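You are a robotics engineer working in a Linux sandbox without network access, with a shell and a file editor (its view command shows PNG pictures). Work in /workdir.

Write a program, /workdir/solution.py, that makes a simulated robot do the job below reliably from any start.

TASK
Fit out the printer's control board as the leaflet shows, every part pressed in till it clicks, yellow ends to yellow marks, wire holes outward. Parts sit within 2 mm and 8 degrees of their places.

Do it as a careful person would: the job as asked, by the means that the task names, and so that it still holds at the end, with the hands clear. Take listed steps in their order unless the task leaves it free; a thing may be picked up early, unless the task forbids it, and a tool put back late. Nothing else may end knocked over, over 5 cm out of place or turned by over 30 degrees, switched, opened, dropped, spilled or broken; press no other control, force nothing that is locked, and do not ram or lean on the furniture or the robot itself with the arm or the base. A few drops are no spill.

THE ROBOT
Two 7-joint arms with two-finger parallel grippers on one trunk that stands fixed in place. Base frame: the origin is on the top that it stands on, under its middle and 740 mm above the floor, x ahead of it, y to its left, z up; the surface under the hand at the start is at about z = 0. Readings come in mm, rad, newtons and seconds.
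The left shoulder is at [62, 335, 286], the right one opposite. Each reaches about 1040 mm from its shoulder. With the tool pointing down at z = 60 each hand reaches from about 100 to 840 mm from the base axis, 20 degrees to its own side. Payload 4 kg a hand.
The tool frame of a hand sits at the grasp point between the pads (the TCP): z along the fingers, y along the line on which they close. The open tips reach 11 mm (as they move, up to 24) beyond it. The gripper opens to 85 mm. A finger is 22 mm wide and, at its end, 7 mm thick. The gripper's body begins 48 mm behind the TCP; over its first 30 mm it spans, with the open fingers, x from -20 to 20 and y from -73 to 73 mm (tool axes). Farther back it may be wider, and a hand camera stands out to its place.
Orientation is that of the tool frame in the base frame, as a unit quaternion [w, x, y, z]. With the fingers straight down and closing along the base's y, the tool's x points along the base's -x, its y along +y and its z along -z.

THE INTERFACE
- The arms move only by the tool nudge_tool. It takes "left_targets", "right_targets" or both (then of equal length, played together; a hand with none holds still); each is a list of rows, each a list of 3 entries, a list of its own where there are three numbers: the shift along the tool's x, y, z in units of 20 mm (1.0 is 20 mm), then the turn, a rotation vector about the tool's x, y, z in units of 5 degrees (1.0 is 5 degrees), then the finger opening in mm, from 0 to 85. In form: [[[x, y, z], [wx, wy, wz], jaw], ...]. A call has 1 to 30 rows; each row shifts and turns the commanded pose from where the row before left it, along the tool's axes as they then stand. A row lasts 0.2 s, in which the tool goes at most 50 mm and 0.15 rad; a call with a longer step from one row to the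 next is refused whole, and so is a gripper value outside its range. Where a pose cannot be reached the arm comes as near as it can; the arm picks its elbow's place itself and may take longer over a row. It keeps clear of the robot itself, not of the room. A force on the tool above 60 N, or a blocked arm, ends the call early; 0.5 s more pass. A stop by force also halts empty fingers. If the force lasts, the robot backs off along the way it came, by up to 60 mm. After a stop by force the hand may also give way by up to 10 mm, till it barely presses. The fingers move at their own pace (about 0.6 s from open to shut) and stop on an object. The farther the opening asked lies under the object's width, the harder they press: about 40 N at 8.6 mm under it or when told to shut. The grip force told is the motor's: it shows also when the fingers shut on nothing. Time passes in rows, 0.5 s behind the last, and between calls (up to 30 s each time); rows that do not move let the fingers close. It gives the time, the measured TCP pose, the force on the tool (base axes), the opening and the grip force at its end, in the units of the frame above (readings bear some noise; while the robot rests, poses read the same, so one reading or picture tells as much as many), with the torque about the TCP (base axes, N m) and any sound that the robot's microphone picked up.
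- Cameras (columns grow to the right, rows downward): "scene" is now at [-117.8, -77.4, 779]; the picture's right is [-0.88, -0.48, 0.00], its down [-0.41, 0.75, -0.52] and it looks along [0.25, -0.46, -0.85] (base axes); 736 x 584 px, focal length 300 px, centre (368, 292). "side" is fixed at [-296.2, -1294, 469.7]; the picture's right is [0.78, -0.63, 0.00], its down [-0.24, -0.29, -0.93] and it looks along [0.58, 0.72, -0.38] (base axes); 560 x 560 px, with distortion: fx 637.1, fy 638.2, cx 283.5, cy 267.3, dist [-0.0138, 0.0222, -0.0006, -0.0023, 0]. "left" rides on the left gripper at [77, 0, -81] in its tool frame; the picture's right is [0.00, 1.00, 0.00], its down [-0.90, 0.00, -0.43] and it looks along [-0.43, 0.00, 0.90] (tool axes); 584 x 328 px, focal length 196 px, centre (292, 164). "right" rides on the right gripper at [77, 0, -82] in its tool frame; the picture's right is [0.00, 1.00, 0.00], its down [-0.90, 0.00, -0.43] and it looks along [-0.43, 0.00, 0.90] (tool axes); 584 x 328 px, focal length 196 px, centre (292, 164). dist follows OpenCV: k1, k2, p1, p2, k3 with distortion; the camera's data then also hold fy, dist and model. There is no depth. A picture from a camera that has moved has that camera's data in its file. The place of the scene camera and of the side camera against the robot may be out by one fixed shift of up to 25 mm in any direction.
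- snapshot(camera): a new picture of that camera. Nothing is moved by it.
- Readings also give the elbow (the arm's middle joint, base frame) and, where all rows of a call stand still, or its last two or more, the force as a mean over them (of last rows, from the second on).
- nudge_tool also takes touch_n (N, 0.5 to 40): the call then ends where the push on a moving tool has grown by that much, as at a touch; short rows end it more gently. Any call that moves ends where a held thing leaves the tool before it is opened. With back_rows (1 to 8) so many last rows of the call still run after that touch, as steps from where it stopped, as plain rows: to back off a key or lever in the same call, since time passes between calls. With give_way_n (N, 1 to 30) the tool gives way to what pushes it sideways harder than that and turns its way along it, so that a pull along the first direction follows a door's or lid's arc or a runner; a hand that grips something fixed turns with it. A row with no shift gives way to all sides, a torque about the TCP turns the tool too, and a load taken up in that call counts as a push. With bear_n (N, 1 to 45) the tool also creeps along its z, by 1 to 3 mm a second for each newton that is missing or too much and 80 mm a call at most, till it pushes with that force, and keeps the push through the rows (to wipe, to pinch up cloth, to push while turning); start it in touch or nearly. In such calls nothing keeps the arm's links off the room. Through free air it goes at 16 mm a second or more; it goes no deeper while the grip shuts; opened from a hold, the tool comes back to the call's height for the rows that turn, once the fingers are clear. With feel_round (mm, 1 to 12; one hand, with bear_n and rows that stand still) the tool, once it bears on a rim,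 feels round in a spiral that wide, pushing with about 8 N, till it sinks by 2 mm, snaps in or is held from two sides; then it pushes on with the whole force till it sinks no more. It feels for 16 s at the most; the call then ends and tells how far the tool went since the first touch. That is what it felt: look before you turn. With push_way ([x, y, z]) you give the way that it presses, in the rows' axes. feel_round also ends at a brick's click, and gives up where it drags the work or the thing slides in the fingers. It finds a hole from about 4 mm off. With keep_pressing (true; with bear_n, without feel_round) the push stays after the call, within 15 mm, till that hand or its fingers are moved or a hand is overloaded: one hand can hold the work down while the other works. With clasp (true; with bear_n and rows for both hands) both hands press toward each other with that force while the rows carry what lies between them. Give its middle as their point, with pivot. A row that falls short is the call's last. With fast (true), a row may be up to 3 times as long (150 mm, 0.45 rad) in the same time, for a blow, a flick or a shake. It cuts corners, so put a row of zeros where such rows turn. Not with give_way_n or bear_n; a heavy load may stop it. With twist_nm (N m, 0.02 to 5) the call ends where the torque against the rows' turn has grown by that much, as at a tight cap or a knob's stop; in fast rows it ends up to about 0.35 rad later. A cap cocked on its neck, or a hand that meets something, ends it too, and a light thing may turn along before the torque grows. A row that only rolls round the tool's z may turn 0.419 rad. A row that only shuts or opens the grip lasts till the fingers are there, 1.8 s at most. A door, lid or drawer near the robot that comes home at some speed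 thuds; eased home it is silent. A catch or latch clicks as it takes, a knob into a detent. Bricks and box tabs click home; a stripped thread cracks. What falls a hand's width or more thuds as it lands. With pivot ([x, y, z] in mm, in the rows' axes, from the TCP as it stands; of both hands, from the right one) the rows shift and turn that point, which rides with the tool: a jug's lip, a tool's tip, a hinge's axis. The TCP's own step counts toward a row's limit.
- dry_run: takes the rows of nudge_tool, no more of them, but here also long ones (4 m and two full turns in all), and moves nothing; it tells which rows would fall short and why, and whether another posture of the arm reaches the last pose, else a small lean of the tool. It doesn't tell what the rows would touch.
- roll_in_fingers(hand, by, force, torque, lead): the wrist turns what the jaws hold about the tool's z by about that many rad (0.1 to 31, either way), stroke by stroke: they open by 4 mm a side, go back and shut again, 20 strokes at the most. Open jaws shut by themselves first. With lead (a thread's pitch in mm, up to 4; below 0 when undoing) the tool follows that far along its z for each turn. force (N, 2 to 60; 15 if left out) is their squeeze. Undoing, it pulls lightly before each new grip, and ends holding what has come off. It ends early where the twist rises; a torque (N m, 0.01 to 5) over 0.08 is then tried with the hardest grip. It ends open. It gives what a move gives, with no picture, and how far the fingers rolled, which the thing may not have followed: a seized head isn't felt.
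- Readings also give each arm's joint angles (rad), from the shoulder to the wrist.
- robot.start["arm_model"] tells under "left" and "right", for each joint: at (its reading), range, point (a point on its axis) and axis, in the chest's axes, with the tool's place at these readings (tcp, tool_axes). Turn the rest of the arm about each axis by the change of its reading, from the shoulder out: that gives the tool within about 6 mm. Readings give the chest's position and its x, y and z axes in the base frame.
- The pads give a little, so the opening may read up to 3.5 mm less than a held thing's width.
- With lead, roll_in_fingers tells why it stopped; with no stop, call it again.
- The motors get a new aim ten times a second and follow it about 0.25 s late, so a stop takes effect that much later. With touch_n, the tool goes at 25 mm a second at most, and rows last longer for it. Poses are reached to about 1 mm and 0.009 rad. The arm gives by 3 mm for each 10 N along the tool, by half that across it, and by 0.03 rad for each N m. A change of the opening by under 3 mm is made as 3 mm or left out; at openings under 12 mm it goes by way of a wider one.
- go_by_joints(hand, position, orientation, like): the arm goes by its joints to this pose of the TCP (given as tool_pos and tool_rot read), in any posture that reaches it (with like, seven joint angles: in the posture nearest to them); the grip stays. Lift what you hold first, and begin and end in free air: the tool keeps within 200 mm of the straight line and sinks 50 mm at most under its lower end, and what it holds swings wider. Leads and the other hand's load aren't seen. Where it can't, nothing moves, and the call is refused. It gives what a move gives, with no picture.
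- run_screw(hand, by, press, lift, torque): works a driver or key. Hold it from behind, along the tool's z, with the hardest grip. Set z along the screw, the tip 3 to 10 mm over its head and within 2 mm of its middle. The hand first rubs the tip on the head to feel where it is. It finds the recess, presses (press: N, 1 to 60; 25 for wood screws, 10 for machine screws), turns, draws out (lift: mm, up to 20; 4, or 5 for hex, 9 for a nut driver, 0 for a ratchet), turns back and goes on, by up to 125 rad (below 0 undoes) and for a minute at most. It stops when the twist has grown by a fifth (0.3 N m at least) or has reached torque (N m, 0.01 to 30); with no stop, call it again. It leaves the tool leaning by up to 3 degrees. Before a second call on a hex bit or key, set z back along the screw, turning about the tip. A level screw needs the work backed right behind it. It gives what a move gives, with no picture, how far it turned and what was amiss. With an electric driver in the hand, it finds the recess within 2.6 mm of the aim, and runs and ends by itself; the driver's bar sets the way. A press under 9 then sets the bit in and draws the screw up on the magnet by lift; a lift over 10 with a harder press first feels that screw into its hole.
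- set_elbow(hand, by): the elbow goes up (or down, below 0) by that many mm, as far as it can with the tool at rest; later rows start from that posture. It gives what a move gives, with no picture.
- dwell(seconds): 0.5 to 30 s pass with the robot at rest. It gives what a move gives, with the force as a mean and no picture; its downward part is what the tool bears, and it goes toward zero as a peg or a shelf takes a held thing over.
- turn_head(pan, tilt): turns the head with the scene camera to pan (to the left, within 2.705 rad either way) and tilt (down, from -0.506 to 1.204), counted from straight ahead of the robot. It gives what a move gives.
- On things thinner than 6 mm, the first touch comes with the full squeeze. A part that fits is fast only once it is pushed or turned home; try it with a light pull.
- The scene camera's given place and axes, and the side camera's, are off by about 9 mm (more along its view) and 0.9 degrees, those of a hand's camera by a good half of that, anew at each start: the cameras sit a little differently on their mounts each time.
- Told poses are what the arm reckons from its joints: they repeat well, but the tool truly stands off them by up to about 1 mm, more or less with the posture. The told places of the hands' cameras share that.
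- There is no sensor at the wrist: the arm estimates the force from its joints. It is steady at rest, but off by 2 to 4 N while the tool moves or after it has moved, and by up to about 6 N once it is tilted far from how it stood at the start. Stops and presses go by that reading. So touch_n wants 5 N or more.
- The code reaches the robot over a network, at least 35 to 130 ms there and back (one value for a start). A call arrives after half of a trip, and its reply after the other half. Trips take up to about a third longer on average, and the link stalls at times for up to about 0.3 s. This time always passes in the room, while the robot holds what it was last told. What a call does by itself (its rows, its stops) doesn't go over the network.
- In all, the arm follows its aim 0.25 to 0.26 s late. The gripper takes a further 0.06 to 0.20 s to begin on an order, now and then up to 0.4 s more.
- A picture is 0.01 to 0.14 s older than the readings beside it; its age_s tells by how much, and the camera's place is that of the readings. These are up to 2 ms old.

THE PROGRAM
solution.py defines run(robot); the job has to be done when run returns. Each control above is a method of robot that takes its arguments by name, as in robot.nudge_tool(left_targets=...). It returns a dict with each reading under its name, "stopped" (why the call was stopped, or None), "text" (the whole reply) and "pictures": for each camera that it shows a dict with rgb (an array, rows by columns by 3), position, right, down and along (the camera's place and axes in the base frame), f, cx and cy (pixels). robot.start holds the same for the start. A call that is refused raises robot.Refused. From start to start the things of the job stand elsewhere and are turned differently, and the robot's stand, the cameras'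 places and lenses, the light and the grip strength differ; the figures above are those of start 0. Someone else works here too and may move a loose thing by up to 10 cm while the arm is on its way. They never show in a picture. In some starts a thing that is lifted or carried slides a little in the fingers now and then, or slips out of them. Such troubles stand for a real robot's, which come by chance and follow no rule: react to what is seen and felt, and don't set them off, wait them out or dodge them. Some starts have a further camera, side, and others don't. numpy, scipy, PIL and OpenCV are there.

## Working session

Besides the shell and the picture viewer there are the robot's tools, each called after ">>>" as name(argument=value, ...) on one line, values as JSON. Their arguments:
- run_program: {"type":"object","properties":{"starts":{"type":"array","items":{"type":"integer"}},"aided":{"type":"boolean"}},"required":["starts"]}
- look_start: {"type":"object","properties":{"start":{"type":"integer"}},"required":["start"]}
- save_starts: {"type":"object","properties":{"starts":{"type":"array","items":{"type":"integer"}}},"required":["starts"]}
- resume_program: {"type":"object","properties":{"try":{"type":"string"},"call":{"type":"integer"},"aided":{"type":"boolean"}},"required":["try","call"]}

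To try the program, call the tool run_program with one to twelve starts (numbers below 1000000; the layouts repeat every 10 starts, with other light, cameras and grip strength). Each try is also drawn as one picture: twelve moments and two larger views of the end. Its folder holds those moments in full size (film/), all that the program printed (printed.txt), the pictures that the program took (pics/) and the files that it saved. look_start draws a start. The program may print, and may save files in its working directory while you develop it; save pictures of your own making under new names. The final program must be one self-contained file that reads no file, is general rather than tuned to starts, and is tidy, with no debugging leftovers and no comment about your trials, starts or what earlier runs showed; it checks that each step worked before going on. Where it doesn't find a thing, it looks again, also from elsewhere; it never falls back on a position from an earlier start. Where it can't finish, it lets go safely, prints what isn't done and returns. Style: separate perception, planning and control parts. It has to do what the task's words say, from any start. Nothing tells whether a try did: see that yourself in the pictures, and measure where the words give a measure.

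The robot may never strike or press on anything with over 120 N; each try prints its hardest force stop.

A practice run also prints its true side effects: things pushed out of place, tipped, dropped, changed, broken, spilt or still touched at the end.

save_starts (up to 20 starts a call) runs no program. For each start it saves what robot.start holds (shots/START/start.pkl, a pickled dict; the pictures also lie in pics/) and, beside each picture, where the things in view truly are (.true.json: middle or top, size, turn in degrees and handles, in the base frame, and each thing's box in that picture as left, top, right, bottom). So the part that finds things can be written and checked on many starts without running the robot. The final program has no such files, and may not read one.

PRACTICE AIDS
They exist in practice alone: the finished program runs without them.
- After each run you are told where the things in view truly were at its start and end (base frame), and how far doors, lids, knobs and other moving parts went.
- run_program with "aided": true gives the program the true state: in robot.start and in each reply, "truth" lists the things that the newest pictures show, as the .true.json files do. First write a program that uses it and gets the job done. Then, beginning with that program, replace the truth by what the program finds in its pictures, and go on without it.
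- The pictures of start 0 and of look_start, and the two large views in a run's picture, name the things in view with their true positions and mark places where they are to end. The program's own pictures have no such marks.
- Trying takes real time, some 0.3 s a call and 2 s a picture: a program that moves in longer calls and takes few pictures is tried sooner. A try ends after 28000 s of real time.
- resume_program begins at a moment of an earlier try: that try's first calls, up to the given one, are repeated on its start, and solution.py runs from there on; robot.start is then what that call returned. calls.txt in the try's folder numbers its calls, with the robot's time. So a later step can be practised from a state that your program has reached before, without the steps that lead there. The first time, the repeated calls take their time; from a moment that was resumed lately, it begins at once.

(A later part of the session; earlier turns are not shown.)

View /workdir/runs/043_start152/film.png

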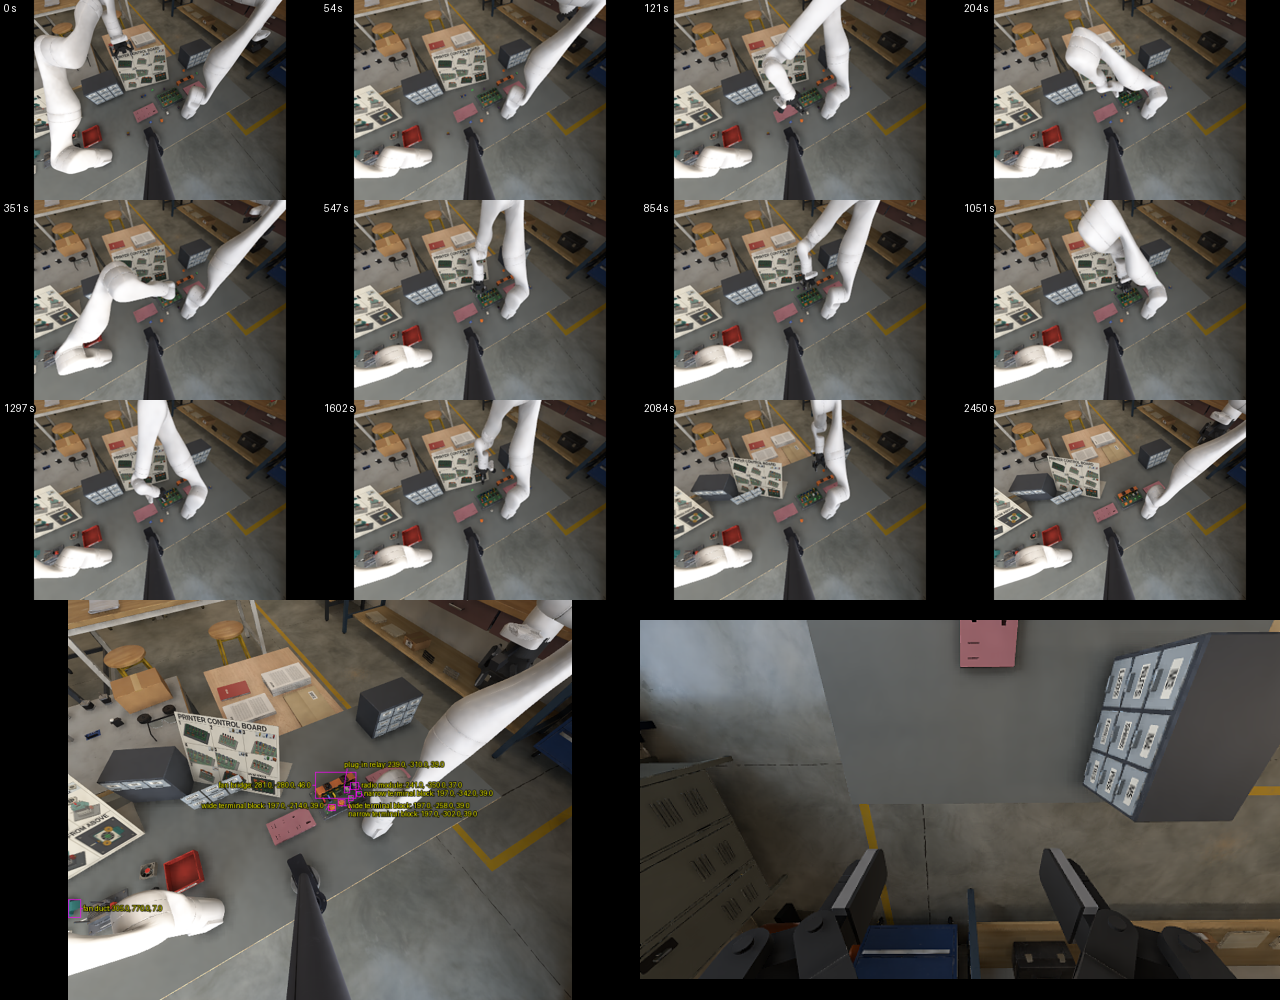

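View /workdir/runs/043_start142/film.png

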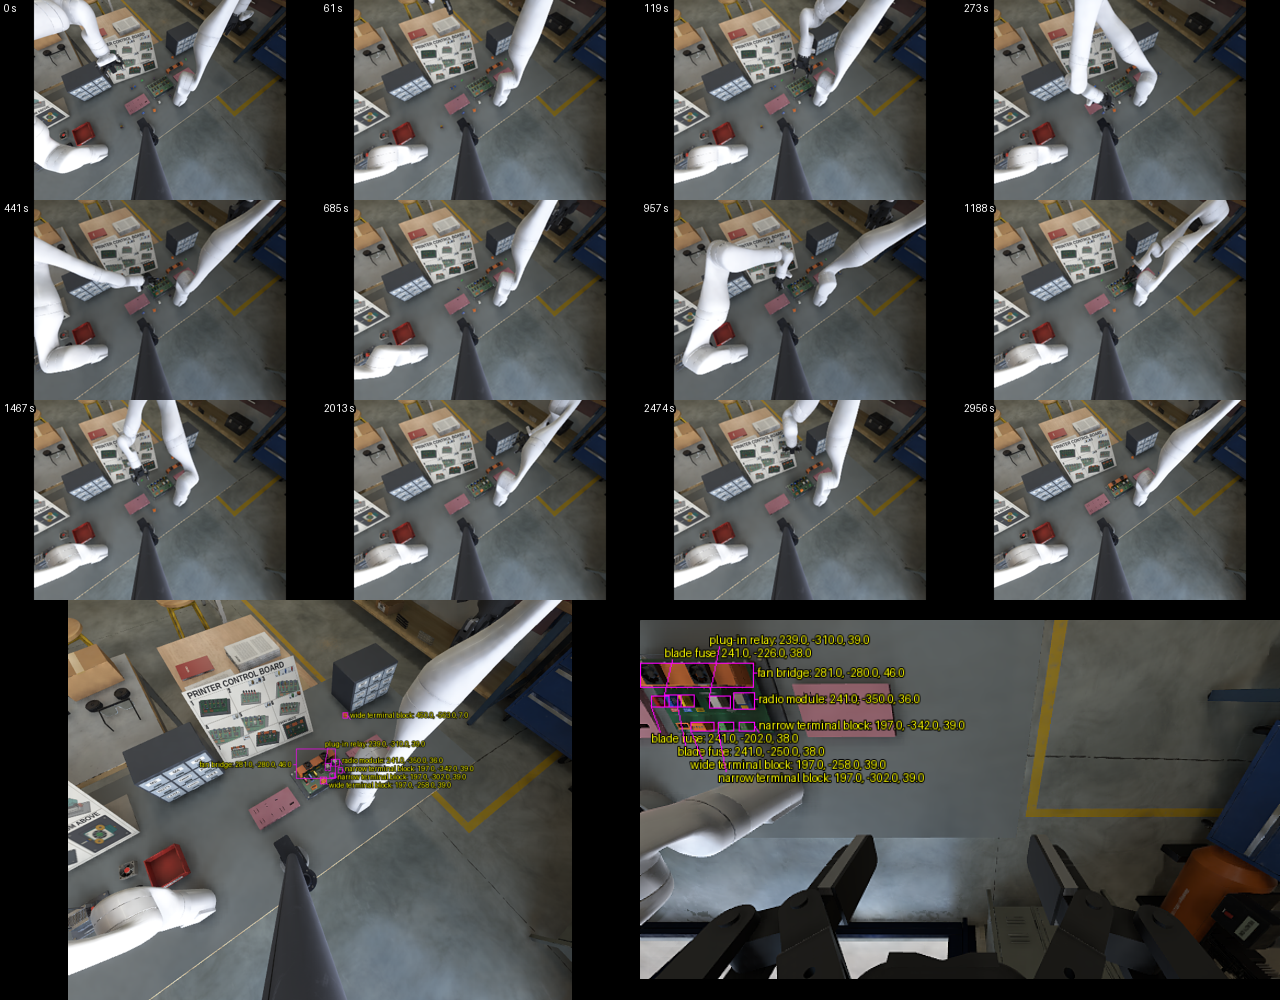

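```bash
cd /workdir; cat build.sh; wc -l src/*; ls dev; cat dev/hook.py
```

```text
#!/bin/bash
# build.sh [dev]
cd /workdir; cat src/*.py > solution.py
if [ "$1" = dev ]; then echo -e "\n\nexec(open('/workdir/dev/hook.py').read())" >> solution.py; fi
python3 -m py_compile solution.py && wc -l solution.py
    94 src/a_base.py
   115 src/b_shapes.py
   205 src/b_things.py
   243 src/c_fit.py
    93 src/d_camera.py
   230 src/e_scene.py
   382 src/e_things.py
   446 src/f_plan.py
   131 src/g_grasp.py
   463 src/g_moves.py
   101 src/g_views.py
   305 src/h_control.py
   353 src/i_scout.py
   373 src/j_work.py
  3534 total
__pycache__
ba0.py
bm.py
board.pkl
board2.log
board2.pkl
board_fit.py
board_fit2.py
bv.py
cal1.py
cal2.py
cal3.py
corr0r.npy
crops.py
dimfit.py
e1.py
ex.py
exp_insert.py
extra.py
extra_base.py
extra_resume.py
fm.py
fm2.py
fv.py
he0.py
hook.py
hs.py
hv.py
ins.py
lg
load.py
parts0.py
parts1.py
parts2.py
pv.py
py
rc.py
rv.py
sheet.py
slides.py
solution_032.py
solution_035.py
solution_042.py
st_area.py
st_seat.py
store.py
sub.py
sur.pkl
sv.py
t1.py
t2.py
t3.py
t4.py
t5.py
t6.py
t_bare.py
t_blob.py
t_br.py
t_cal.py
t_cal2.py
t_car.py
t_carry.py
t_chain.py
t_col.py
t_comp.py
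t_fol.py
t_furn.py
t_grasp.py
t_h88.py
t_hand.py
t_hand2.py
t_hold.py
t_hole.py
t_hole2.py
t_hole3.py
t_insp.py
t_jit.py
t_mask.py
t_mount.py
t_mount2.py
t_moves.py
t_off.py
t_pink.py
t_plan.py
t_press.py
t_rec.py
t_replan.py
t_rests.py
t_route.py
t_shift.py
t_slide.py
t_stop.py
t_way2.py
truth.pkl
truth.py
vi.py
vp.py
vs.py
x0.npy
xlib.py
import time,sys,traceback,builtins,resource
exec(open('/workdir/dev/store.py').read())
np.set_printoptions(precision=1,suppress=True,linewidth=200)
_F=open('log.txt','w');_T0=time.time();_S={'v':0,'d':0,'calls':0,'truth':None,'t':0}
DEG=np.r_[1,1,1,57.3,57.3,57.3]
def L(*a): builtins.print(*a,file=_F,flush=True)
def print(*a):
    L('!!!',*a);_S['n']=_S.get('n',0)+1
    if str(a[0]).startswith(('Not fit','All parts','Stopped','real','Traceback')) or 'Error' in str(a[0]): builtins.print(*[str(x)[-400:] for x in a],flush=True)
def D(name,o):
    _S['d']+=1;n=f'd{_S["d"]:03d}_{name}';dump(n+'.pkl',o);return n
def _vn(v):
    e=_RGB.get(id(v.rgb));return e[0] if e else -1
def _who():
    f=sys._getframe(2);o=[]
    while f and len(o)<2:
        n=f.f_code.co_name
        if n not in('g','look','_look','run_rows','follow','line','_call','w','_go_by_joints','_travel','go','_go'): o.append(n)
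        f=f.f_back
    return '<'.join(o)
def _truth(p):
    if not _S['truth']: return ''
    t=min(_S['truth'],key=lambda t:np.linalg.norm(np.array(t['centre'])-p));return f"TRUE {t['name']} d{np.array(t['centre'])-p} yaw{t.get('yaw')} tilt{t.get('tilt')}"
class _Robot:
    def __init__(s,r): s.r=r;s.start=r.start;s.Refused=r.Refused
    def __getattr__(s,name):
        def g(**kw):
            _S['calls']+=1
            try: r=getattr(s.r,name)(**kw)
            except s.r.Refused as e: L('    REFUSED',name,str(e)[:200]);raise
            if name=='dry_run': 'short' in r['text'] and L('    DRY',r['text'][:110]);return r
            if name=='snapshot': _S['truth']=r.get('truth');_S['pic']=r['pictures'][kw['camera']]['rgb'];return r
            h=kw.get('hand') or ('left' if 'left_targets' in kw else 'right');rows=kw.get(h+'_targets',[]);_S['t']=r['t']
            opt={k:v for k,v in kw.items() if k in('touch_n','bear_n','feel_round')}
            odd={k:v for k,v in r.items() if k not in('pictures','text','truth','t','stopped','stops so far') and not k.startswith(('left','right','chest','head'))}
            L(f'    #{_S["calls"]} {r["t"]:.0f} {name[:2]}{len(rows) or ""} {h[0]}',np.array(r[h+'_tool_pos']),'F',np.array(r[h+'_wrist_force']),'g',r[h+'_finger_gap'],opt or '',r['stopped'] or '',odd or '',_who())
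            return r
        return g
def wrap(owner,name,after):
    f=owner[name] if isinstance(owner,dict) else getattr(owner,name)
    def w(*a,**k):
        t=time.process_time();r=f(*a,**k);after(r,time.process_time()-t,*a,**k);return r
    if isinstance(owner,dict): owner[name]=w
    else: setattr(owner,name,w)
def _look(v,t,arm,balls):
    _S['v']+=1;_RGB[id(v.rgb)]=(_S['v'],weakref.ref(v.rgb));tag=_who()
    pickle.dump({**v.__dict__,'rgb':cv2.imencode('.png',_S['pic'])[1],'grey':arm.camera.grey,'free':np.packbits(v.free>0),'truth':_S['truth'],'tag':tag},open(f'v{_S["v"]:03d}.pkl','wb'))
    L(f'   view {_S["v"]} {tag}')
wrap(Arm,'look',_look)
G=globals()
wrap(G,'calibrate',lambda r,t,*a:L('  CAL',D('cal',(a,r)),untwist(inverse(CAMERA_MOUNT)@r[0])*DEG,'board',untwist(r[1])*DEG,r[2],f'{t:.1f}s'))
def _rec(R,t,blobs,kinds,levels,leaning,scenery):
    c=apply(R[0].pose,R[0].kind.middle)
    L('  REC',D('rec',((blobs,kinds,levels,leaning,scenery),R)),[_vn(b.view) for b in blobs],'lean'*leaning,c,'up',R[0].pose[2,:3],[(r.kind.name[:8],round(float(r.explained),2),round(r.cost)) for r in R],f'{t:.1f}s',_truth(c))
wrap(G,'recognise',_rec)
def _con(r,t,kind,at,v,scenery):
    c=apply(r.pose,kind.middle);L('  CONF',D('conf',((kind,at,v,scenery),r)),_vn(v),c-apply(at,kind.middle),f'{apart(at,r.pose)[1]:.1f}deg expl {r.explained:.2f}',_truth(c))
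wrap(G,'confirm',_con)
def _hand(r,t,kind,handle,held,v):
    d=np.r_[apply(r.pose,kind.middle)-apply(held,kind.middle),untwist(r.pose@inverse(held))[3:]]*DEG
    L('  HAND',D('hand',((kind,handle,held,v),r)),_vn(v),d,f'expl {r.explained:.2f} {t:.1f}s',_truth(apply(v.tool@held,kind.middle)))
wrap(G,'read_in_hand',_hand)
def _seat(r,t,kind,goal,V,scenery):
    p,O=r;L('  SEAT',D('seat',((kind,goal,V,scenery),r)),kind.name[:8],[_vn(v) for v in V],f'expl {p.explained:.2f}',[(*np.round(apart(goal@shift(kind.middle),o.pose@shift(kind.middle)),1).tolist(),round(float(o.cost/p.cost),2)) for o in O],f'{t:.1f}s',_truth(apply(goal,kind.middle)))
wrap(G,'read_in_seat',_seat)
wrap(G,'hole_evidence',lambda r,t,k,at,v,c:L('   HOLES',_vn(v),round(r,2)))
wrap(G,'locate_board',lambda r,t,s,b,v,p:L('  BOARD',_vn(v),untwist(inverse(b@shift(p))@r@shift(p))*DEG,f'{t:.1f}s'))
def _mv(m,t,P):
    n=D('plan',(P.bench,P.motions,P.hand_costs,P.part,P.seat,m))
    if m is None: return L(' MOVE none',n,P.kind.name,P.part.centre,f'{t:.1f}s')
    L(' MOVE',n,P.seat.label,P.kind.name,P.part.centre,m.hand,f'h{P.kind.handles.index(m.grasp.handle)} tilt {tilt_of(m.start@m.grasp.tool):.0f}>{tilt_of(m.end@m.grasp.tool):.0f} cost {m.cost:.1f}',np.array(m.grasp.margins),'SEAT' if m.seat else m.end[:2,3],f'{t:.1f}s','pad',apply(inverse(m.grasp.tool),m.grasp.handle.middle))
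wrap(MovePlanner,'next_move',_mv);wrap(MovePlanner,'move_aside',_mv)
def _plan(r,t,m,tool,q,goal):
    if r is None: L('  NOWAY',D('way',(m,tool,q,goal)),f'{t:.1f}s')
wrap(Motion,'plan',_plan)
def _sur(r,t,s):
    L(' SURVEY',D('sur',(s.bench,s.top)),[h[:2,3] for h in s.bench.holders])
    for p in s.bench.parts: k=max(p.likeness,key=p.likeness.get);L('     ',p.centre,p.size,k.name,round(p.likeness[k],2))
wrap(Scout,'survey',_sur)
wrap(Scout,'lose',lambda r,t,s,p:L('  LOST',p.centre))
_press=Arm.press
def press(s,*a,**k):
    t0=s.tool;r=_press(s,*a,**k);L('  PRESS',s.tool[:3,3]-t0[:3,3],f'{apart(t0,s.tool)[1]:.1f}deg',r.get('heard'),r['stopped']);return r
Arm.press=press
if os.path.exists('/workdir/dev/extra.py'): exec(open('/workdir/dev/extra.py').read())
_run=run
def run(robot):
    try: _run(_Robot(robot))
    except Exception: print(traceback.format_exc()[-900:])
    print(f'real {_S.get("n",1)-1} troubles {time.time()-_T0:.0f}s cpu {time.process_time():.0f}s sim {_S["t"]:.0f}s views {_S["v"]} calls {_S["calls"]} mem {resource.getrusage(0).ru_maxrss//1024}')

_cy=Crew._carry
def _c(s,hand,goal):
    t=time.process_time();a=s.arms[hand];t0=a.tool;ok=_cy(s,hand,goal);L('    CARRY',ok,f'{apart(t0,goal)[0]:.0f}mm {apart(t0,goal)[1]:.0f}deg {time.process_time()-t:.1f}s',a.joints.round(1).tolist());return ok
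Crew._carry=_c
```

```bash
cd /workdir; cat src/f_plan.py
```

```text
# ======================================================================================
# Planning: the arms, the room they move in, and ways through it
# ======================================================================================

HANDS = ('left', 'right')
PAD_WIDTH, PAD_LENGTH, PAD_THICK = 22.0, 37.5, 7.0
CLUTTER_TOP = 62.0
HEAD_POST = np.array([(0, 0, 20, 58)] + [(x, 0, 88, 40) for x in (-90, -60, -30, 0, 25, 48)]
                     + [(25 - z / 4, 0, z, 27) for z in range(115, 700, 30)] + [(-160, 0, 780, 115)], float)


def finger_balls(gap):
    """The fingers with their links as balls (x, y, z, radius) in the tool frame."""
    y, z = gap / 2, tip_reach(gap)
    across = np.linspace(-11, 11, 7)
    balls = [(x, y + dy, z, 0) for x in across for dy in (0.8, PAD_THICK)]
    balls += [(x, y + dy, z - back, 0) for x in (-11, 11) for dy in (0.8, PAD_THICK) for back in (5, 10, 16, 23, 30, 37)]
    for side in (-1, 1):
        balls += [(5 * side, y + 7, z - 24, 6), (6 * side, y + 11, z - 34, 7), (12 * side, y + 7.5, z - 46, 8),
                  (9 * side, y + 25, z - 51, 8), (9 * side, 52 + y / 4, -62, 11), (9 * side, 50, -85, 14)]
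    return np.vstack([balls, np.array(balls) * (1, -1, 1, 1)])


def hand_balls(gap):
    body = [(0, y, -69, 22) for y in (-24, 0, 24)] + [(0, 0, z, 43) for z in (-112, -145)]
    body += [(x, y, z, 13) for x, z in ((88, -84), (68, -95)) for y in (-11, 11)] + [(48, 0, -112, 16)]
    body += [(x, y, z, 11) for x, z in ((-41, -88), (-51, -112)) for y in (-12, 12)]
    body += [(52, y, -166, 22) for y in (-26, 0, 26)] + [(0, 0, z, 45) for z in (-185, -225, -265, -309)]
    return np.vstack([finger_balls(gap), body])


def placed(balls, at):
    """Balls carried by one pose or by a stack of poses."""
    centres = balls[:, :3] @ np.swapaxes(at[..., :3, :3], -1, -2) + at[..., None, :3, 3]
    return np.concatenate([centres, np.broadcast_to(balls[:, 3:], centres.shape[:-1] + (1,))], -1)


class Solids:
    """Turned boxes, for asking how far balls keep clear of them."""

    def __init__(self, items=()):
        self.items = list(items)
        self.to_box = np.array([inverse(at) for at, _ in self.items], np.float32).reshape(-1, 4, 4)
        self.half = np.array([half for _, half in self.items], np.float32).reshape(-1, 3)

    def __add__(self, other):
        return Solids(self.items + other.items)

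    @staticmethod
    def block(low, high, at=np.eye(4)):
        low, high = np.asarray(low, float), np.asarray(high, float)
        return Solids([(at @ shift((low + high) / 2), (high - low) / 2)])

    @staticmethod
    def of(shape, at):
        return Solids((at @ shift((low + high) / 2), (high - low) / 2)
                      for low, high in zip(shape.low, shape.high) if min(high - low) > 0.8)

    def corners(self, margin=0.0):
        return np.array([apply(at, (2 * CORNER_BITS - 1) * (half + margin)) for at, half in self.items]).reshape(-1, 8, 3)

    def near(self, point, distance):
        if not self.items:
            return self
        return Solids(itertools.compress(self.items, self._distances(np.array([point]), slice(None))[0] < distance))

    def _distances(self, points, which):
        to_box = self.to_box[which]
        local = (points.astype(np.float32) @ to_box[:, :3, :3].reshape(-1, 3).T).reshape(len(points), -1, 3)
        out = np.abs(local + to_box[:, :3, 3]) - self.half[which]
        x, y, z = np.moveaxis(out, -1, 0)
        inside = np.minimum(np.maximum(np.maximum(x, y), z), 0)
        return np.sqrt(np.maximum(x, 0) ** 2 + np.maximum(y, 0) ** 2 + np.maximum(z, 0) ** 2) + inside

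    def clearance(self, balls, enough=40.0):
        """For each ball the gap to the nearest box, up to `enough`."""
        flat = balls.reshape(-1, 4)
        out = np.full(len(flat), enough)
        if self.items and len(flat):
            middle = (flat[:, :3].min(0) + flat[:, :3].max(0)) / 2
            span = (np.linalg.norm(flat[:, :3] - middle, axis=1) + flat[:, 3]).max()
            near = self._distances(middle[None], slice(None))[0] < span + enough
            for i in range(0, len(flat) if near.any() else 0, 4000):
                part = flat[i:i + 4000]
                out[i:i + 4000] = np.minimum(self._distances(part[:, :3], near).min(1) - part[:, 3], enough)
        return out.reshape(balls.shape[:-1])

    def hides(self, points, eye):
        """Whether a box stands between the eye and any of the points, or nearly."""
        sights = points + np.linspace(0.03, 0.8, 60)[:, None, None] * (eye - points)
        return bool(self.clearance(np.pad(sights, ((0, 0), (0, 0), (0, 1))), 2).min() < 1.2)


def ball_gaps(a, b):
    """Least gap between the sets of balls a[..., n, 4] and b[..., m, 4]."""
    d = a[..., :, None, :3] - b[..., None, :, :3]
    return (np.sqrt((d * d).sum(-1)) - a[..., :, None, 3] - b[..., None, :, 3]).min((-1, -2))


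class Chain:
    """Kinematics of one arm, from the robot's own model of it. It stands on a round column with a square heel."""

    SWIVELS = np.radians([-70, -50, -32, -15, 0, 15, 32, 50, 70])

    def __init__(self, model, chest):
        points = np.vstack([model['point'], model['tcp']]).astype(float)
        axes, tool = np.array(model['axis'], float), np.array(model['tool_axes']).T
        for i, angle in enumerate(model['at']):
            rot = Rotation.from_rotvec(-unit(axes[i]) * angle).as_matrix()
            points[i + 1:] = (points[i + 1:] - points[i]) @ rot.T + points[i]
            axes[i + 1:], tool = axes[i + 1:] @ rot.T, rot @ tool
        self.points, self.axes, self.tool = points + chest, np.round(axes), np.round(tool)
        self.limits = np.array(model['range'])
        self.shoulder = np.r_[self.points[0, :2], self.points[1, 2]]
        self.upper, self.fore, self.wrist = np.diff(self.points[1::2, 2])
        self.column = np.array([(*self.shoulder[:2], z, 47) for z in range(0, 150, 21)]
                               + [(*self.shoulder[:2], z, 58) for z in (185, 235, 286)], float)
        self.heel = np.array([(self.shoulder[0] - 36, self.shoulder[1] + y, z, 19) for y in (-23, 23) for z in range(0, 121, 15)])
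        self._cross = [np.cross(np.eye(3), axis) for axis in self.axes]

    def forward(self, q):
        """Joint points, joint axes and tool poses for a stack of postures."""
        q = np.atleast_2d(q)
        rot, points, axes = np.tile(np.eye(3), (len(q), 1, 1)), [np.tile(self.points[0], (len(q), 1))], []
        for i, k in enumerate(self._cross):
            axes.append(rot @ self.axes[i])
            rot = rot @ (np.eye(3) + np.sin(q[:, i, None, None]) * k + (1 - np.cos(q[:, i, None, None])) * (k @ k))
            points.append(points[-1] + rot @ (self.points[i + 1] - self.points[i]))
        tools = np.tile(np.eye(4), (len(q), 1, 1))
        tools[:, :3, :3], tools[:, :3, 3] = rot @ self.tool, points[-1]
        return np.stack(points, 1), np.stack(axes, 1), tools

    def refine(self, q, goal, rounds=3):
        """Nearby postures that reach the goal, and which of them do."""
        q = np.atleast_2d(q)
        for i in range(rounds + 1):
            points, axes, tools = self.forward(q)
            spin = goal[..., :3, :3] @ np.swapaxes(tools[:, :3, :3], 1, 2)
            miss = np.c_[(goal[..., :3, 3] - points[:, 7]) / 300, Rotation.from_matrix(spin).as_rotvec()]
            if i < rounds:
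                j = np.concatenate([np.cross(axes, points[:, 7:] - points[:, :7]) / 300, axes], 2)
                q = q + (j @ np.linalg.solve(np.swapaxes(j, 1, 2) @ j + 1e-4 * np.eye(6), miss[..., None]))[..., 0]
        return q, np.abs(miss).max(1) < 0.004

    def give(self, q):
        """The matrix that takes a force on the tool to how far the springy joints let it move."""
        points, axes, _ = self.forward(q)
        levers = np.cross(axes[0, :6], points[0, 7] - points[0, :6])
        return 0.45e-6 * levers.T @ levers + 0.05 * np.eye(3)

    def slack(self, q):
        """Distance of each posture from the nearest joint limit, or from a stretched elbow."""
        return np.minimum(np.minimum(q - self.limits[:, 0], self.limits[:, 1] - q).min(-1), q[..., 3] - 0.2)

    def wrist_slack(self, tools):
        """How far the wrist stays inside its range of distances from the shoulder."""
        d = np.linalg.norm(tools[..., :3, 3] - self.wrist * tools[..., :3, 2] - self.shoulder, axis=-1)
        return np.minimum(d - 264, self.upper + self.fore - 12 - d)

    def in_range(self, points):
        return np.abs(np.linalg.norm(points[:, :2] - self.shoulder[:2], axis=1) - 410) < 290

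    def postures(self, goal):
        """Elbow-up postures for a tool pose."""
        if self.wrist_slack(goal) < 0:
            return np.zeros((0, 7))
        line = goal[:3, 3] - self.wrist * goal[:3, 2] - self.shoulder
        d, n = np.linalg.norm(line), unit(line)
        up = unit(EZ - n[2] * n)
        along = (self.upper ** 2 - self.fore ** 2 + d * d) / (2 * d)
        elbow = along * n + np.sqrt(self.upper ** 2 - along ** 2) * (
            np.cos(self.SWIVELS)[:, None] * up + np.sin(self.SWIVELS)[:, None] * np.cross(n, up))
        upper, fore = elbow / self.upper, (line - elbow) / self.fore
        hinge = np.cross(upper, fore)
        hinge /= np.linalg.norm(hinge, axis=1, keepdims=True)
        shoulder, forearm = (np.stack([np.cross(hinge, z), hinge, z], 2) for z in (upper, fore))
        wrist = np.swapaxes(forearm, 1, 2) @ goal[:3, :3] @ self.tool.T

        def zyz(m, s):
            return np.c_[np.arctan2(s * m[:, 1, 2], s * m[:, 0, 2]), s * np.arccos(np.clip(m[:, 2, 2], -1, 1)),
                         np.arctan2(s * m[:, 2, 1], -s * m[:, 2, 0])]
        bend = np.arccos((upper * fore).sum(1))
        q = np.vstack([np.c_[zyz(shoulder, a), bend, zyz(wrist, b)] for a in (1, -1) for b in (1, -1)])
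        q = q * self.axes.sum(1)
        q = q[(self.slack(q) > 0) & (np.abs(q[:, 2]) < 2.0)]
        if len(q):
            q, reached = self.refine(q, goal)
            q = q[reached & (self.slack(q) > 0.05)]
        return q

    def split(self, start, goal):
        """Postures on the straight way in joint space, between which the tool strays little."""
        q = np.linspace(start, goal, 9)
        at = self.forward(q)[0][:, 7]
        stray = np.linalg.norm(at - np.linspace(at[0], at[-1], 9), axis=1).max()
        if stray < 110 and at[:, 2].min() > at[[0, -1], 2].min() - 25 and np.abs(goal - start).max() < 2.6:
            return [goal]
        via = max(q[[4, 3, 5]], key=lambda posture: min(self.bend(posture), 0.2))
        return self.split(start, via) + self.split(via, goal)

    @staticmethod
    def bend(q):
        """How far shoulder and wrist are from straight, where a pose no longer tells the posture."""
        return np.minimum(np.abs(q[..., 1]), np.abs(q[..., 5]))

    def link_balls(self, points):
        """Upper arm and forearm as balls, for a stack of joint points."""
        balls = [np.c_[points[:, a] + s * (points[:, b] - points[:, a]), np.full(len(points), r)]
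                 for a, b, s, r in [(1, 3, s, 54) for s in (.25, .42, .6, .8)] + [(1, 3, 1, 66)]
                 + [(3, 5, s, 50) for s in (.2, .4, .6, .8)] + [(3, 5, 1, 58)]]
        return np.stack(balls, 1)


class Motion:
    """Ways for one arm past the furniture, the things on the bench, the robot's body and the other arm."""

    random = np.random.default_rng(0)
    BEHIND = Solids.block((-900, -5, 0), (-40, 5, 1500)) + Solids.block((-900, -1500, 0), (-420, 1500, 1500))
    HIGHEST_TOOL = 720

    def __init__(self, chain, furniture, clutter, other_arm, gap, load=None):
        self.chain, self.furniture, self.clutter, self.other = chain, furniture + self.BEHIND, clutter, other_arm
        hand = hand_balls(gap)
        tips = np.array([(x, s * (gap / 2 + 3.5), tip_reach(gap) - back, 8)
                         for x in (-6, 6) for s in (-1, 1) for back in (4, 16, 30)])
        self.hand = np.vstack([hand[hand[:, 3] > 7], tips] + ([] if load is None else [load]))

    def arm_room(self, q):
        """Least gap of the upper arm and forearm to anything."""
        points, _, tools = self.chain.forward(q)
        links = self.chain.link_balls(points)
        hand = placed(self.hand[self.hand[:, 2] > -250], tools)
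        return np.min([self.furniture.clearance(links).min(1), (links[..., 2] - links[..., 3]).min(1) - 50,
                       ball_gaps(links, self.other), ball_gaps(links[:, 6:], self.chain.column),
                       ball_gaps(hand, links[:, :3])], axis=0)

    def hand_room(self, tools, low=False):
        """Least gap of the hand; unless it works `low`, it has to stay above all that lies on the bench."""
        hand = placed(self.hand, np.asarray(tools))
        height = (hand[..., 2] - hand[..., 3]).min(1)
        below = np.minimum(height, self.clutter.clearance(hand).min(1)) if low else height - CLUTTER_TOP
        return np.min([self.furniture.clearance(hand).min(1), ball_gaps(hand, self.other),
                       ball_gaps(hand, self.chain.column), below], axis=0)

    def room(self, q):
        tools = self.chain.forward(q)[2]
        return np.min([self.arm_room(q), self.hand_room(tools), self.HIGHEST_TOOL - tools[:, 2, 3]], axis=0)

    def awkward(self, q, margin=0):
        """How awkward each posture is; infinite if it leaves the arm less room than the margin."""
        room = self.arm_room(q) if len(q) else np.zeros(0)
        return (np.where(room > margin, 1 - room / 40, np.inf) + 10 * np.maximum(0, 0.3 - self.chain.slack(q))
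                + 3 * np.maximum(0, 0.3 - self.chain.bend(q)) + 3 * np.maximum(0, np.abs(q[:, 4]) - 1.7))

    def awkwardness(self, goal, margin=10):
        """Of the best posture for a pose; infinite if there is none."""
        return self.awkward(self.chain.postures(goal), margin).min(initial=np.inf)

    def ranked(self, goal, q_now):
        """Postures for a pose, the best first."""
        q = self.chain.postures(goal)
        if not len(q):
            return q
        cost = self.awkward(q, 10) + np.abs(q - q_now) @ (0.25, 0.25, 0.25, 0.25, 0.25, 0.25, 0.06) - self.chain.forward(q)[0][:, 3, 2] / 80
        return q[np.argsort(cost)[:np.isfinite(cost).sum()]]

    def follow(self, q, tools):
        """The posture at the end of a list of tool poses, or None where the arm can't keep up."""
        out, least = [q], min(0.03, self.chain.slack(q) - 0.03)
        for tool in tools:
            q, reached = self.chain.refine(q, tool)
            if not reached[0] or self.chain.slack(q)[0] < least or np.abs(q[0] - out[-1]).max() > 0.6:
                return None
            out.append(q[0])
        room = self.arm_room(np.array(out))
        return out[-1] if room.min() > min(3, room[0] - 8) else None

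    def line_free(self, a, b, margin=10):
        """Whether the hand can go straight from a to b, never much nearer to things than at its ends."""
        tools = np.array([a] + straight(a, b, 8))
        room = self.hand_room(tools, low=True)
        away = 2.5 * np.arange(len(tools))
        need = np.minimum(margin, np.minimum(room[0] - 1.5 + away, room[-1] - 1.5 + away[::-1]))
        return bool((room >= need).all())

    def way_out(self, tool, q):
        """A pose above the clutter that the hand reaches in a straight line, with its posture."""
        if self.hand_room([tool])[0] > 18:
            return tool, q
        ways = [EZ, unit(EZ - tool[:3, 2]), -tool[:3, 2]]
        ways += [unit(EZ + slope * turn(EZ, a)[:3, 0]) for slope in (0.5, 1.5) for a in range(0, 360, 45)]
        lengths = np.arange(10, 190, 10)
        for need in (22, 12):
            for way in ways:
                ends = np.array([shift(way * length) @ tool for length in lengths])
                free = ends[self.hand_room(ends) > need]
                if len(free) and self.line_free(tool, free[0]):
                    end = self.follow(q, straight(tool, free[0]))
                    if end is not None:
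                        return free[0], end
        return None

    def plan(self, tool, q, goal):
        """Legs from here to the goal: ('line', pose) or ('swing', postures). None if there is no way."""
        mm, degrees = apart(tool, goal)
        if mm < 280 and degrees < 50 and self.line_free(tool, goal):
            end = self.follow(q, straight(tool, goal))
            if end is not None and (self.chain.slack(end) > 0.15 or mm + degrees < 40):
                return [('line', goal)]
        leave = self.way_out(tool, q)
        for posture in self.ranked(goal, q)[:6] if leave else ():
            arrive = self.way_out(goal, posture)
            route = arrive and self.route(leave[1], arrive[1])
            if route:
                return [('line', leave[0])] * (leave[0] is not tool) + [('swing', route), ('line', goal)]
        return None

    def _open(self, a, b, needs):
        """Whether the straight way between two postures is free; less room is asked near its given ends."""
        q = np.linspace(a, b, int(np.abs(b - a).max() / 0.06) + 2)
        need = np.min([room + 60 * np.abs(q - end).max(1) for end, room in needs] + [np.full(len(q), 25)], axis=0)
        return bool((self.room(q[::4]) >= need[::4]).all() and (self.room(q) >= need).all())

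    def _detours(self, start, goal):
        """Postures to try on the way: first with the hand farther out and higher, then ever wider at random."""
        for out, share in itertools.product((1, 2, 3, 4), (0.5, 0.05, 0.95)):
            q = start + share * (goal - start)
            yield q - np.array([0, 0.1, 0, 0.15, 0, 0, 0]) * out
            yield q - np.array([0.2 * np.sign(q[0]), 0.05, 0.25 * q[2], 0.15, 0, 0, 0]) * out
        for spread in np.linspace(0.15, 1.3, 150):
            yield start + self.random.uniform(0, 1) * (goal - start) + self.random.normal(0, spread, 7)

    def route(self, start, goal):
        """Postures from start to goal with free straight ways between them, or None."""
        needs = [(q, min(room, 25) - 8) for q, room in zip((start, goal), self.room(np.array([start, goal])))]
        if self._open(start, goal, needs):
            return [goal]
        trees = [[[start]], [[goal]]]
        for q in self._detours(start, goal):
            q = np.clip(q, self.chain.limits[:, 0] + 0.1, self.chain.limits[:, 1] - 0.1)
            if self.chain.slack(q) < 0.05 or self.chain.bend(q) < 0.12 or self.room(q)[0] < 28:
                continue
            links = []
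            for tree in trees:
                nearest = sorted(tree, key=lambda branch: np.abs(branch[-1] - q).sum())[:2]
                parent = next((branch for branch in nearest if self._open(branch[-1], q, needs)), None)
                if parent:
                    tree.append(parent + [q])
                    links.append(parent)
            if len(links) == 2:
                return self._shortened(links[0] + [q] + links[1][::-1], needs)[1:]
        return None

    def _shortened(self, route, needs):
        for i in range(len(route) - 2, 0, -1):
            if self._open(route[i - 1], route[i + 1], needs):
                del route[i]
        return route


class Carriage:
    """Ways for a hand that holds a part: low and over the open bench, where the part is not lost if it slips."""

    ROOM, FLOOR, OPEN = 20.0, 18.0, 110.0

    def __init__(self, motion, board):
        self.motion, self.chain, self.plate = motion, motion.chain, Solids.of(PLATE, board)
        self.posts = np.vstack([self.chain.column[:1], motion.other[motion.other[:, 2] < 30]])

    def _room(self, tools):
        hand = placed(self.motion.hand, tools)
        return np.minimum(self.motion.hand_room(tools, low=True), (hand[..., 2] - hand[..., 3]).min(1) - self.FLOOR)

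    def _needs(self, tools):
        """The room asked for along a way; less near its ends, which are given."""
        way, (first, last) = way_along(tools[:, :3, 3]), self._room(tools[[0, -1]]) - 2
        return np.minimum(self.ROOM, np.minimum(first + 0.3 * way, last + 0.3 * (way[-1] - way)))

    def _course(self, q):
        """The tool's place and the joints' angles on one scale."""
        return np.c_[self.chain.forward(q)[2][:, :3, 3], 110 * q]

    def _terms(self, q, needs):
        """For each posture, what should change evenly along the way and what should be small."""
        tools = self.chain.forward(q)[2]
        under = np.c_[tools[:, :2, 3], np.full(len(q), 10), np.zeros(len(q))]
        edges = np.minimum(self.motion.furniture.clearance(under, self.OPEN), under[:, 0] - XS[0] - 20)
        lacks = np.c_[0.6 * (self.OPEN - edges), 0.5 * (60 - ball_gaps(under[:, None], self.posts)), 0.4 * (25 - self.plate.clearance(under)),
                      5 * (needs - self._room(tools)), 3 * (30 - self.motion.arm_room(q)), 250 * (0.3 - self.chain.slack(q))]
        return self._course(q), np.c_[0.4 * tools[:, 2, 3], np.maximum(lacks, 0)]

    def _shortfall(self, q):
        """By how much the hand lacks room, at the worst, where it goes straight from posture to posture."""
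        tools = self.chain.forward(q)[2]
        tools = np.array([tools[0]] + through(tools, 8))
        return (self._needs(tools) - self._room(tools)).max()

    def _relaxed(self, q, warily):
        """The postures between the first and the last one, moved to where the terms are least; `warily`, by free ways only."""
        count, damping = len(q), 300.0
        needs = self._needs(self.chain.forward(q)[2])
        steps = np.kron(np.diff(np.eye(count), axis=0), np.eye(10))

        def misfit(even, small):
            return np.r_[steps @ even.ravel(), small.ravel()]
        left = misfit(*self._terms(q, needs))
        for _ in range(10):
            probes = (q[:, None] + 0.004 * np.r_[np.zeros((1, 7)), np.eye(7)]).reshape(-1, 7)
            even, small = (block_diag(*np.swapaxes(t[:, 1:] - t[:, :1], 1, 2) / 0.004)[:, 7:-7]
                           for t in (terms.reshape(count, 8, -1) for terms in self._terms(probes, np.repeat(needs, 8))))
            slope = np.vstack([steps @ even, small])
            for _ in range(6):
                step = np.linalg.solve(slope.T @ slope + damping * np.eye(slope.shape[1]), -slope.T @ left)
                tried = q + np.pad(step, 7).reshape(-1, 7)
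                new = misfit(*self._terms(tried, needs))
                if new @ new < left @ left and not (warily and self._shortfall(tried) > max(self._shortfall(q), 6)):
                    q, left, damping = tried, new, damping / 2
                    break
                damping *= 5
            else:
                break
        return q

    def _spread(self, postures):
        """Postures evenly along the way through the given ones."""
        q = np.vstack([np.linspace(a, b, 20) for a, b in zip(postures, postures[1:])])
        way = way_along(self._course(q))
        shares = np.linspace(0, way[-1], int(np.clip(way[-1] / 35, 6, 30)))
        return np.array([np.interp(shares, way, joint) for joint in q.T]).T

    def ways(self, tool, q, goal):
        """Stacks of postures that lead to the goal, the shortest first."""
        motion, routes = self.motion, []
        leave = motion.way_out(tool, q)
        for posture in motion.ranked(goal, q)[:12] if leave else ():
            if len(routes) < 3 and all(np.abs(posture - other[-1]).max() > 1.3 for other in routes):
                arrive = motion.way_out(goal, posture)
                route = arrive and motion.route(leave[1], arrive[1])
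                routes += [self._spread([q, leave[1], *route, posture])] if route else []
        routes.sort(key=lambda route: way_along(self._course(route))[-1] + 150 * motion.awkward(route[-1:])[0])
        for warily, route in itertools.product((False, True), routes):
            route = self._relaxed(self._spread(self._relaxed(route, warily)), warily)
            if self._shortfall(route) < 8 and motion.arm_room(route).min() > min(motion.arm_room(q)[0], 10) - 8:
                yield route
```

```bash
cd /workdir; cat src/h_control.py
```

```text
# ======================================================================================
# Control: moving an arm
# ======================================================================================

class Trouble(Exception):
    """A step did not go as planned."""


class NoWay(Trouble):
    """An arm did not get to a pose."""


class NotFound(Trouble):
    """A part was looked for in vain."""


class Slipped(Trouble):
    """A held part left the fingers, or toppled between them."""


MISHAPS = (Trouble, ValueError, cv2.error)
STEADYING_FORCE = 45.0


class Arm:
    """One arm: its readings, its camera and its plain moves.

    Rows count from the commanded pose, round which the measured one scatters; `aim` is the estimate of it.
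    """

    def __init__(self, robot, readings, sounds, hand):
        self.robot, self.readings, self.sounds, self.hand = robot, readings, sounds, hand
        self.chain = Chain(robot.start['arm_model'][hand], np.array(readings['chest position']))
        self.aim, self.jaw = self.tool, min(85.0, self.gap)
        self.load = self.held_gap = None
        self.dropped_near = self.tool[:3, 3]
        self.camera = HandCamera(hand)

    def _reading(self, name):
        return np.array(self.readings[f'{self.hand}_{name}'], float)

    @property
    def tool(self):
        w, x, y, z = self._reading('tool_rot')
        return pose(Rotation.from_quat([x, y, z, w]).as_matrix(), self._reading('tool_pos'))

    @property
    def joints(self):
        return self._reading('joint angles')

    @property
    def gap(self):
        return float(self._reading('finger_gap'))

    @property
    def force(self):
        return self._reading('wrist_force')

    def balls(self):
        """The whole arm as balls."""
        hand = hand_balls(self.gap)
        links = self.chain.link_balls(self.chain.forward(self.joints)[0])[0]
        return np.vstack([self.chain.column, links, placed(hand[hand[:, 3] > 7], self.tool)])

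    def _call(self, control, **arguments):
        start = self.tool
        try:
            reply = getattr(self.robot, control)(**arguments)
        except self.robot.Refused as refusal:
            raise NoWay(f'{control} was refused: {refusal}') from None
        self.readings.update(reply)
        self.aim = self.tool
        self.sounds.append(str(reply.get('heard') or ''))
        if self.load is not None and self.gap < min(self.held_gap - 1.8, self.jaw + 2.5):
            load, self.load = self.load, None
            self.grip(0)
            self.load, self.dropped_near = load if self.gap > 3 else None, (start + self.tool)[:3, 3] / 2
            raise Slipped(f'the {self.hand} hand lost ' + ('its part' if self.load is None else 'its hold'))
        return reply

    def _targets(self, steps):
        """Steps are poses, each relative to the one before."""
        return {f'{self.hand}_targets': [[(v[:3] / 20).tolist(), (np.degrees(v[3:]) / 5).tolist(), float(self.jaw)]
                                         for v in map(untwist, steps)]}

    def can_follow(self, tools):
        try:
            return 'short' not in self.robot.dry_run(**self._targets([inverse(a) @ b for a, b in zip([self.aim, *tools], tools)]))['text']
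        except self.robot.Refused:
            return False

    def run_rows(self, steps, **options):
        aim = functools.reduce(np.matmul, steps, self.aim)
        reply = self._call('nudge_tool', **self._targets(steps), **options)
        if not reply['stopped'] and 'bear_n' not in options and max(apart(aim, self.tool)) < 1.6:
            self.aim = blend(aim, self.tool, 0.4)
        return reply

    def follow(self, tools, **options):
        """Goes through the poses, one row each."""
        for i in range(0, len(tools), 30):
            part = [self.aim, *tools[i:i + 30]]
            reply = self.run_rows([inverse(a) @ b for a, b in zip(part, part[1:])], **options)
            if reply['stopped']:
                break
        return reply

    def line(self, goal, step=45.0, **options):
        return self.follow(straight(self.tool, goal, step), **options)

    def feel_along(self, tools, force):
        """Goes through the poses up to a touch, which counts once it is felt twice. Gives the way that is left."""
        stopped = self.follow(tools, touch_n=force)['stopped']
        if stopped and apart(self.tool, tools[-1])[0] > 1.5:
            nearest = np.argmin([apart(self.tool, tool)[0] for tool in tools])
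            self.line(blend(self.tool, tools[0], min(1, 2 / (apart(self.tool, tools[0])[0] + 0.1))))
            self.follow(tools[nearest:], touch_n=force)
        return apart(self.tool, tools[-1])[0]

    def swing(self, postures):
        """Goes through the postures by the joints, in steps short enough to be taken straight."""
        for goal in postures:
            for q in self.chain.split(self.joints, goal):
                reply = self._go_by_joints(q)
                if reply['stopped'] or np.abs(self.joints - q).max() > 0.45 or apart(self.tool, self.chain.forward(q)[2][0])[0] > 25:
                    raise Trouble(f'the {self.hand} arm did not get to its posture: {reply["stopped"]}')

    def _go_by_joints(self, q):
        """Where the robot refuses this, the tool is led along the same way row by row."""
        tools = self.chain.forward(np.linspace(self.joints, q, 9)[1:])[2]
        x, y, z, w = Rotation.from_matrix(tools[-1, :3, :3]).as_quat().tolist()
        try:
            return self._call('go_by_joints', hand=self.hand, position=tools[-1, :3, 3].tolist(),
                              orientation=[w, x, y, z], like=q.tolist())
        except NoWay:
            return self.follow(through([self.tool, *tools]))

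    def hold_elbow_up(self, height):
        """In rows the arm picks its elbow's place itself; this lifts the elbow where it has sunk far under a height."""
        sunk = height - self.chain.forward(self.joints)[0][0, 3, 2]
        if sunk > 45:
            self._call('set_elbow', hand=self.hand, by=float(sunk))

    def open_to(self, gap):
        self.jaw, self.load = float(np.clip(gap, 0, 85)), None
        for _ in range(2):
            if abs(self.gap - self.jaw) > 1.5:
                self.run_rows([np.eye(4)] * 2)

    def grip(self, width):
        self.jaw = max(0.0, width - 10.0)
        self.run_rows([np.eye(4)] * 3)
        self.held_gap = self.gap

    def press(self, force, travel, **options):
        """Pushes down over about so many mm; the push is slanted against the way that the arm gives."""
        way = -unit(travel * EZ + self.chain.give(self.joints) @ EZ * max(force - self.force[2], 0))
        return self.run_rows([np.eye(4)] * 4, bear_n=force, push_way=(way @ self.tool[:3, :3]).tolist(), **options)

    def ease(self, free):
        """Takes back the push that a press has left. `free` is the force that is read in free air."""
        for _ in range(3):
            if np.linalg.norm(self.force - free) > 6:
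                self.line(shift(0.85 * self.chain.give(self.joints) @ (self.force - free)) @ self.tool, 10)

    def work_loose(self, way):
        """Slides what the fingers hold along a level way under a light pull, then pulls harder. Tells whether it came up."""
        start, asked = self.tool[:3, 3], np.zeros(3)
        for _ in range(18):
            moved, pull = self.tool[:3, 3] - start, -self.force
            if self.gap < self.held_gap - 3:
                return False
            if moved[2] > 9 and pull[2] < 7:
                return True
            if max(pull @ way, pull[2]) > 30:
                break
            sliding = moved @ way < 13
            step = 4.5 * way * sliding + 3 * EZ * (pull[2] < 9 or not sliding)
            asked += step
            self.run_rows([shift(step @ self.tool[:3, :3]), np.eye(4), np.eye(4)])
        self.line(shift(moved * (1, 1, 0) - asked) @ self.tool, 8)
        return False

    def draw_back(self, goal):
        """Goes slowly to a pose out of touch, also where the commanded pose lay off the measured one."""
        for _ in range(3):
            if apart(self.tool, goal)[0] > 3:
                self.line(goal, 8)

    def let_go(self):
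        """Lowers what the hand holds till it touches down, and leaves it there."""
        self.line(shift(0, 0, 12 - self.tool[2, 3]) @ self.tool, 6, touch_n=9)
        self.dropped_near = self.tool[:3, 3]
        self.open_to(self.gap + 2 * PICK_OPENING)
        self.draw_back(hover_over(self.tool))

    def look(self, robot_balls):
        picture = self.robot.snapshot(camera=self.hand)['pictures'][self.hand]
        return self.camera.view(picture, self.tool, self.gap, robot_balls)


def other_hand(hand):
    return HANDS[hand == HANDS[0]]


class Crew:
    """Both arms. One works while the other waits out on its own side."""

    def __init__(self, robot, bench):
        readings = dict(robot.start)
        self.bench, self.sounds = bench, []
        self.arms = {hand: Arm(robot, readings, self.sounds, hand) for hand in HANDS}
        self.parked = set()

    def motion(self, hand, foreseen=False):
        """The planner for one arm; if `foreseen`, with the other arm taken to be out of the way."""
        arm, other = self.arms[hand], self.arms[other_hand(hand)]
        balls = other.chain.column if foreseen and other.hand not in self.parked else other.balls()
        return Motion(arm.chain, self.bench.furniture, self.bench.clutter(), np.vstack([balls, HEAD_POST]), arm.gap, arm.load)

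    def look(self, hand):
        arm, other = self.arms[hand], self.arms[other_hand(hand)]
        return arm.look(np.vstack([arm.chain.column, arm.chain.heel, other.balls(), other.chain.heel, HEAD_POST]))

    def go(self, hand, goal):
        self.park(other_hand(hand))
        self.parked.discard(hand)
        self._travel(hand, goal)

    def park(self, hand):
        if hand in self.parked:
            return
        arm = self.arms[hand]
        side = np.sign(arm.chain.shoulder[1])
        poses = [shift(170, side * 740, 380) @ tool_pointing(azimuth, 0) for azimuth in range(0, 360, 90)]
        motion = self.motion(hand)
        for goal in sorted(poses, key=lambda at: apart(at, arm.tool)[1] / 90 + motion.awkwardness(at))[:3]:
            with contextlib.suppress(NoWay):
                self._travel(hand, goal)
                break
        self.parked.add(hand)

    @contextlib.contextmanager
    def holding_down(self, hand, holder, point):
        """While this lasts, one hand presses a holder on the bench. The other one stays where it is."""
        arm = self.arms[hand]
        arm.open_to(0)
        self.parked.discard(hand)
        try:
            for tool in steadying_poses(self.motion(hand), holder, point)[:20:4]:
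                with contextlib.suppress(NoWay):
                    self._travel(hand, shift(0, 0, 25) @ tool)
                    break
            else:
                raise NoWay(f'the {hand} hand could not be brought over the holder')
            arm.line(shift(0, 0, 1) @ tool, 4, touch_n=10)
            arm.press(STEADYING_FORCE, 4, keep_pressing=True)
            try:
                yield
            finally:
                arm.draw_back(shift(0, 0, 25) @ tool)
        finally:
            self.park(hand)

    def _carry(self, hand, goal):
        """Takes a held part to the goal by a low way, if there is one from whose end the arm can go on down."""
        arm = self.arms[hand]
        for route in Carriage(self.motion(hand), self.bench.board).ways(arm.tool, arm.joints, goal):
            points, _, tools = arm.chain.forward(route[1:])
            tools[-1] = goal
            if arm.can_follow([*tools, shift(0, 0, -30) @ goal]):
                for stage in np.array_split(np.arange(len(tools)), len(tools) // 7 + 1):
                    if arm.follow(through([arm.tool, *tools[stage]]))['stopped']:
                        return False
                    arm.hold_elbow_up(points[stage[-1], 3, 2])
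                return max(apart(arm.tool, goal)) < 3
        return False

    def _travel(self, hand, goal):
        arm, trouble = self.arms[hand], None
        for _ in range(3):
            if arm.load is not None and self._carry(hand, goal):
                return
            motion = self.motion(hand)
            legs = motion.plan(arm.tool, arm.joints, goal)
            if legs is None:
                if motion.way_out(arm.tool, arm.joints) or arm.tool[2, 3] > 300:
                    break
                arm.line(shift(0, 0, 40) @ arm.tool, 8, touch_n=10)
                continue
            try:
                for how, way in legs:
                    if how == 'swing':
                        arm.swing(way)
                    elif max(apart(arm.tool, way)) > 0.5 and arm.line(way)['stopped']:
                        raise Trouble(f'the {hand} arm was stopped: {arm.readings["stopped"]}')
            except Slipped:
                raise
            except Trouble as stop:
                trouble = stop
            if max(apart(arm.tool, goal)) < 3:
                return
        raise NoWay(f'the {hand} hand found no way to {goal[:3, 3].round()}' + (f' ({trouble})' if trouble else ''))
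```

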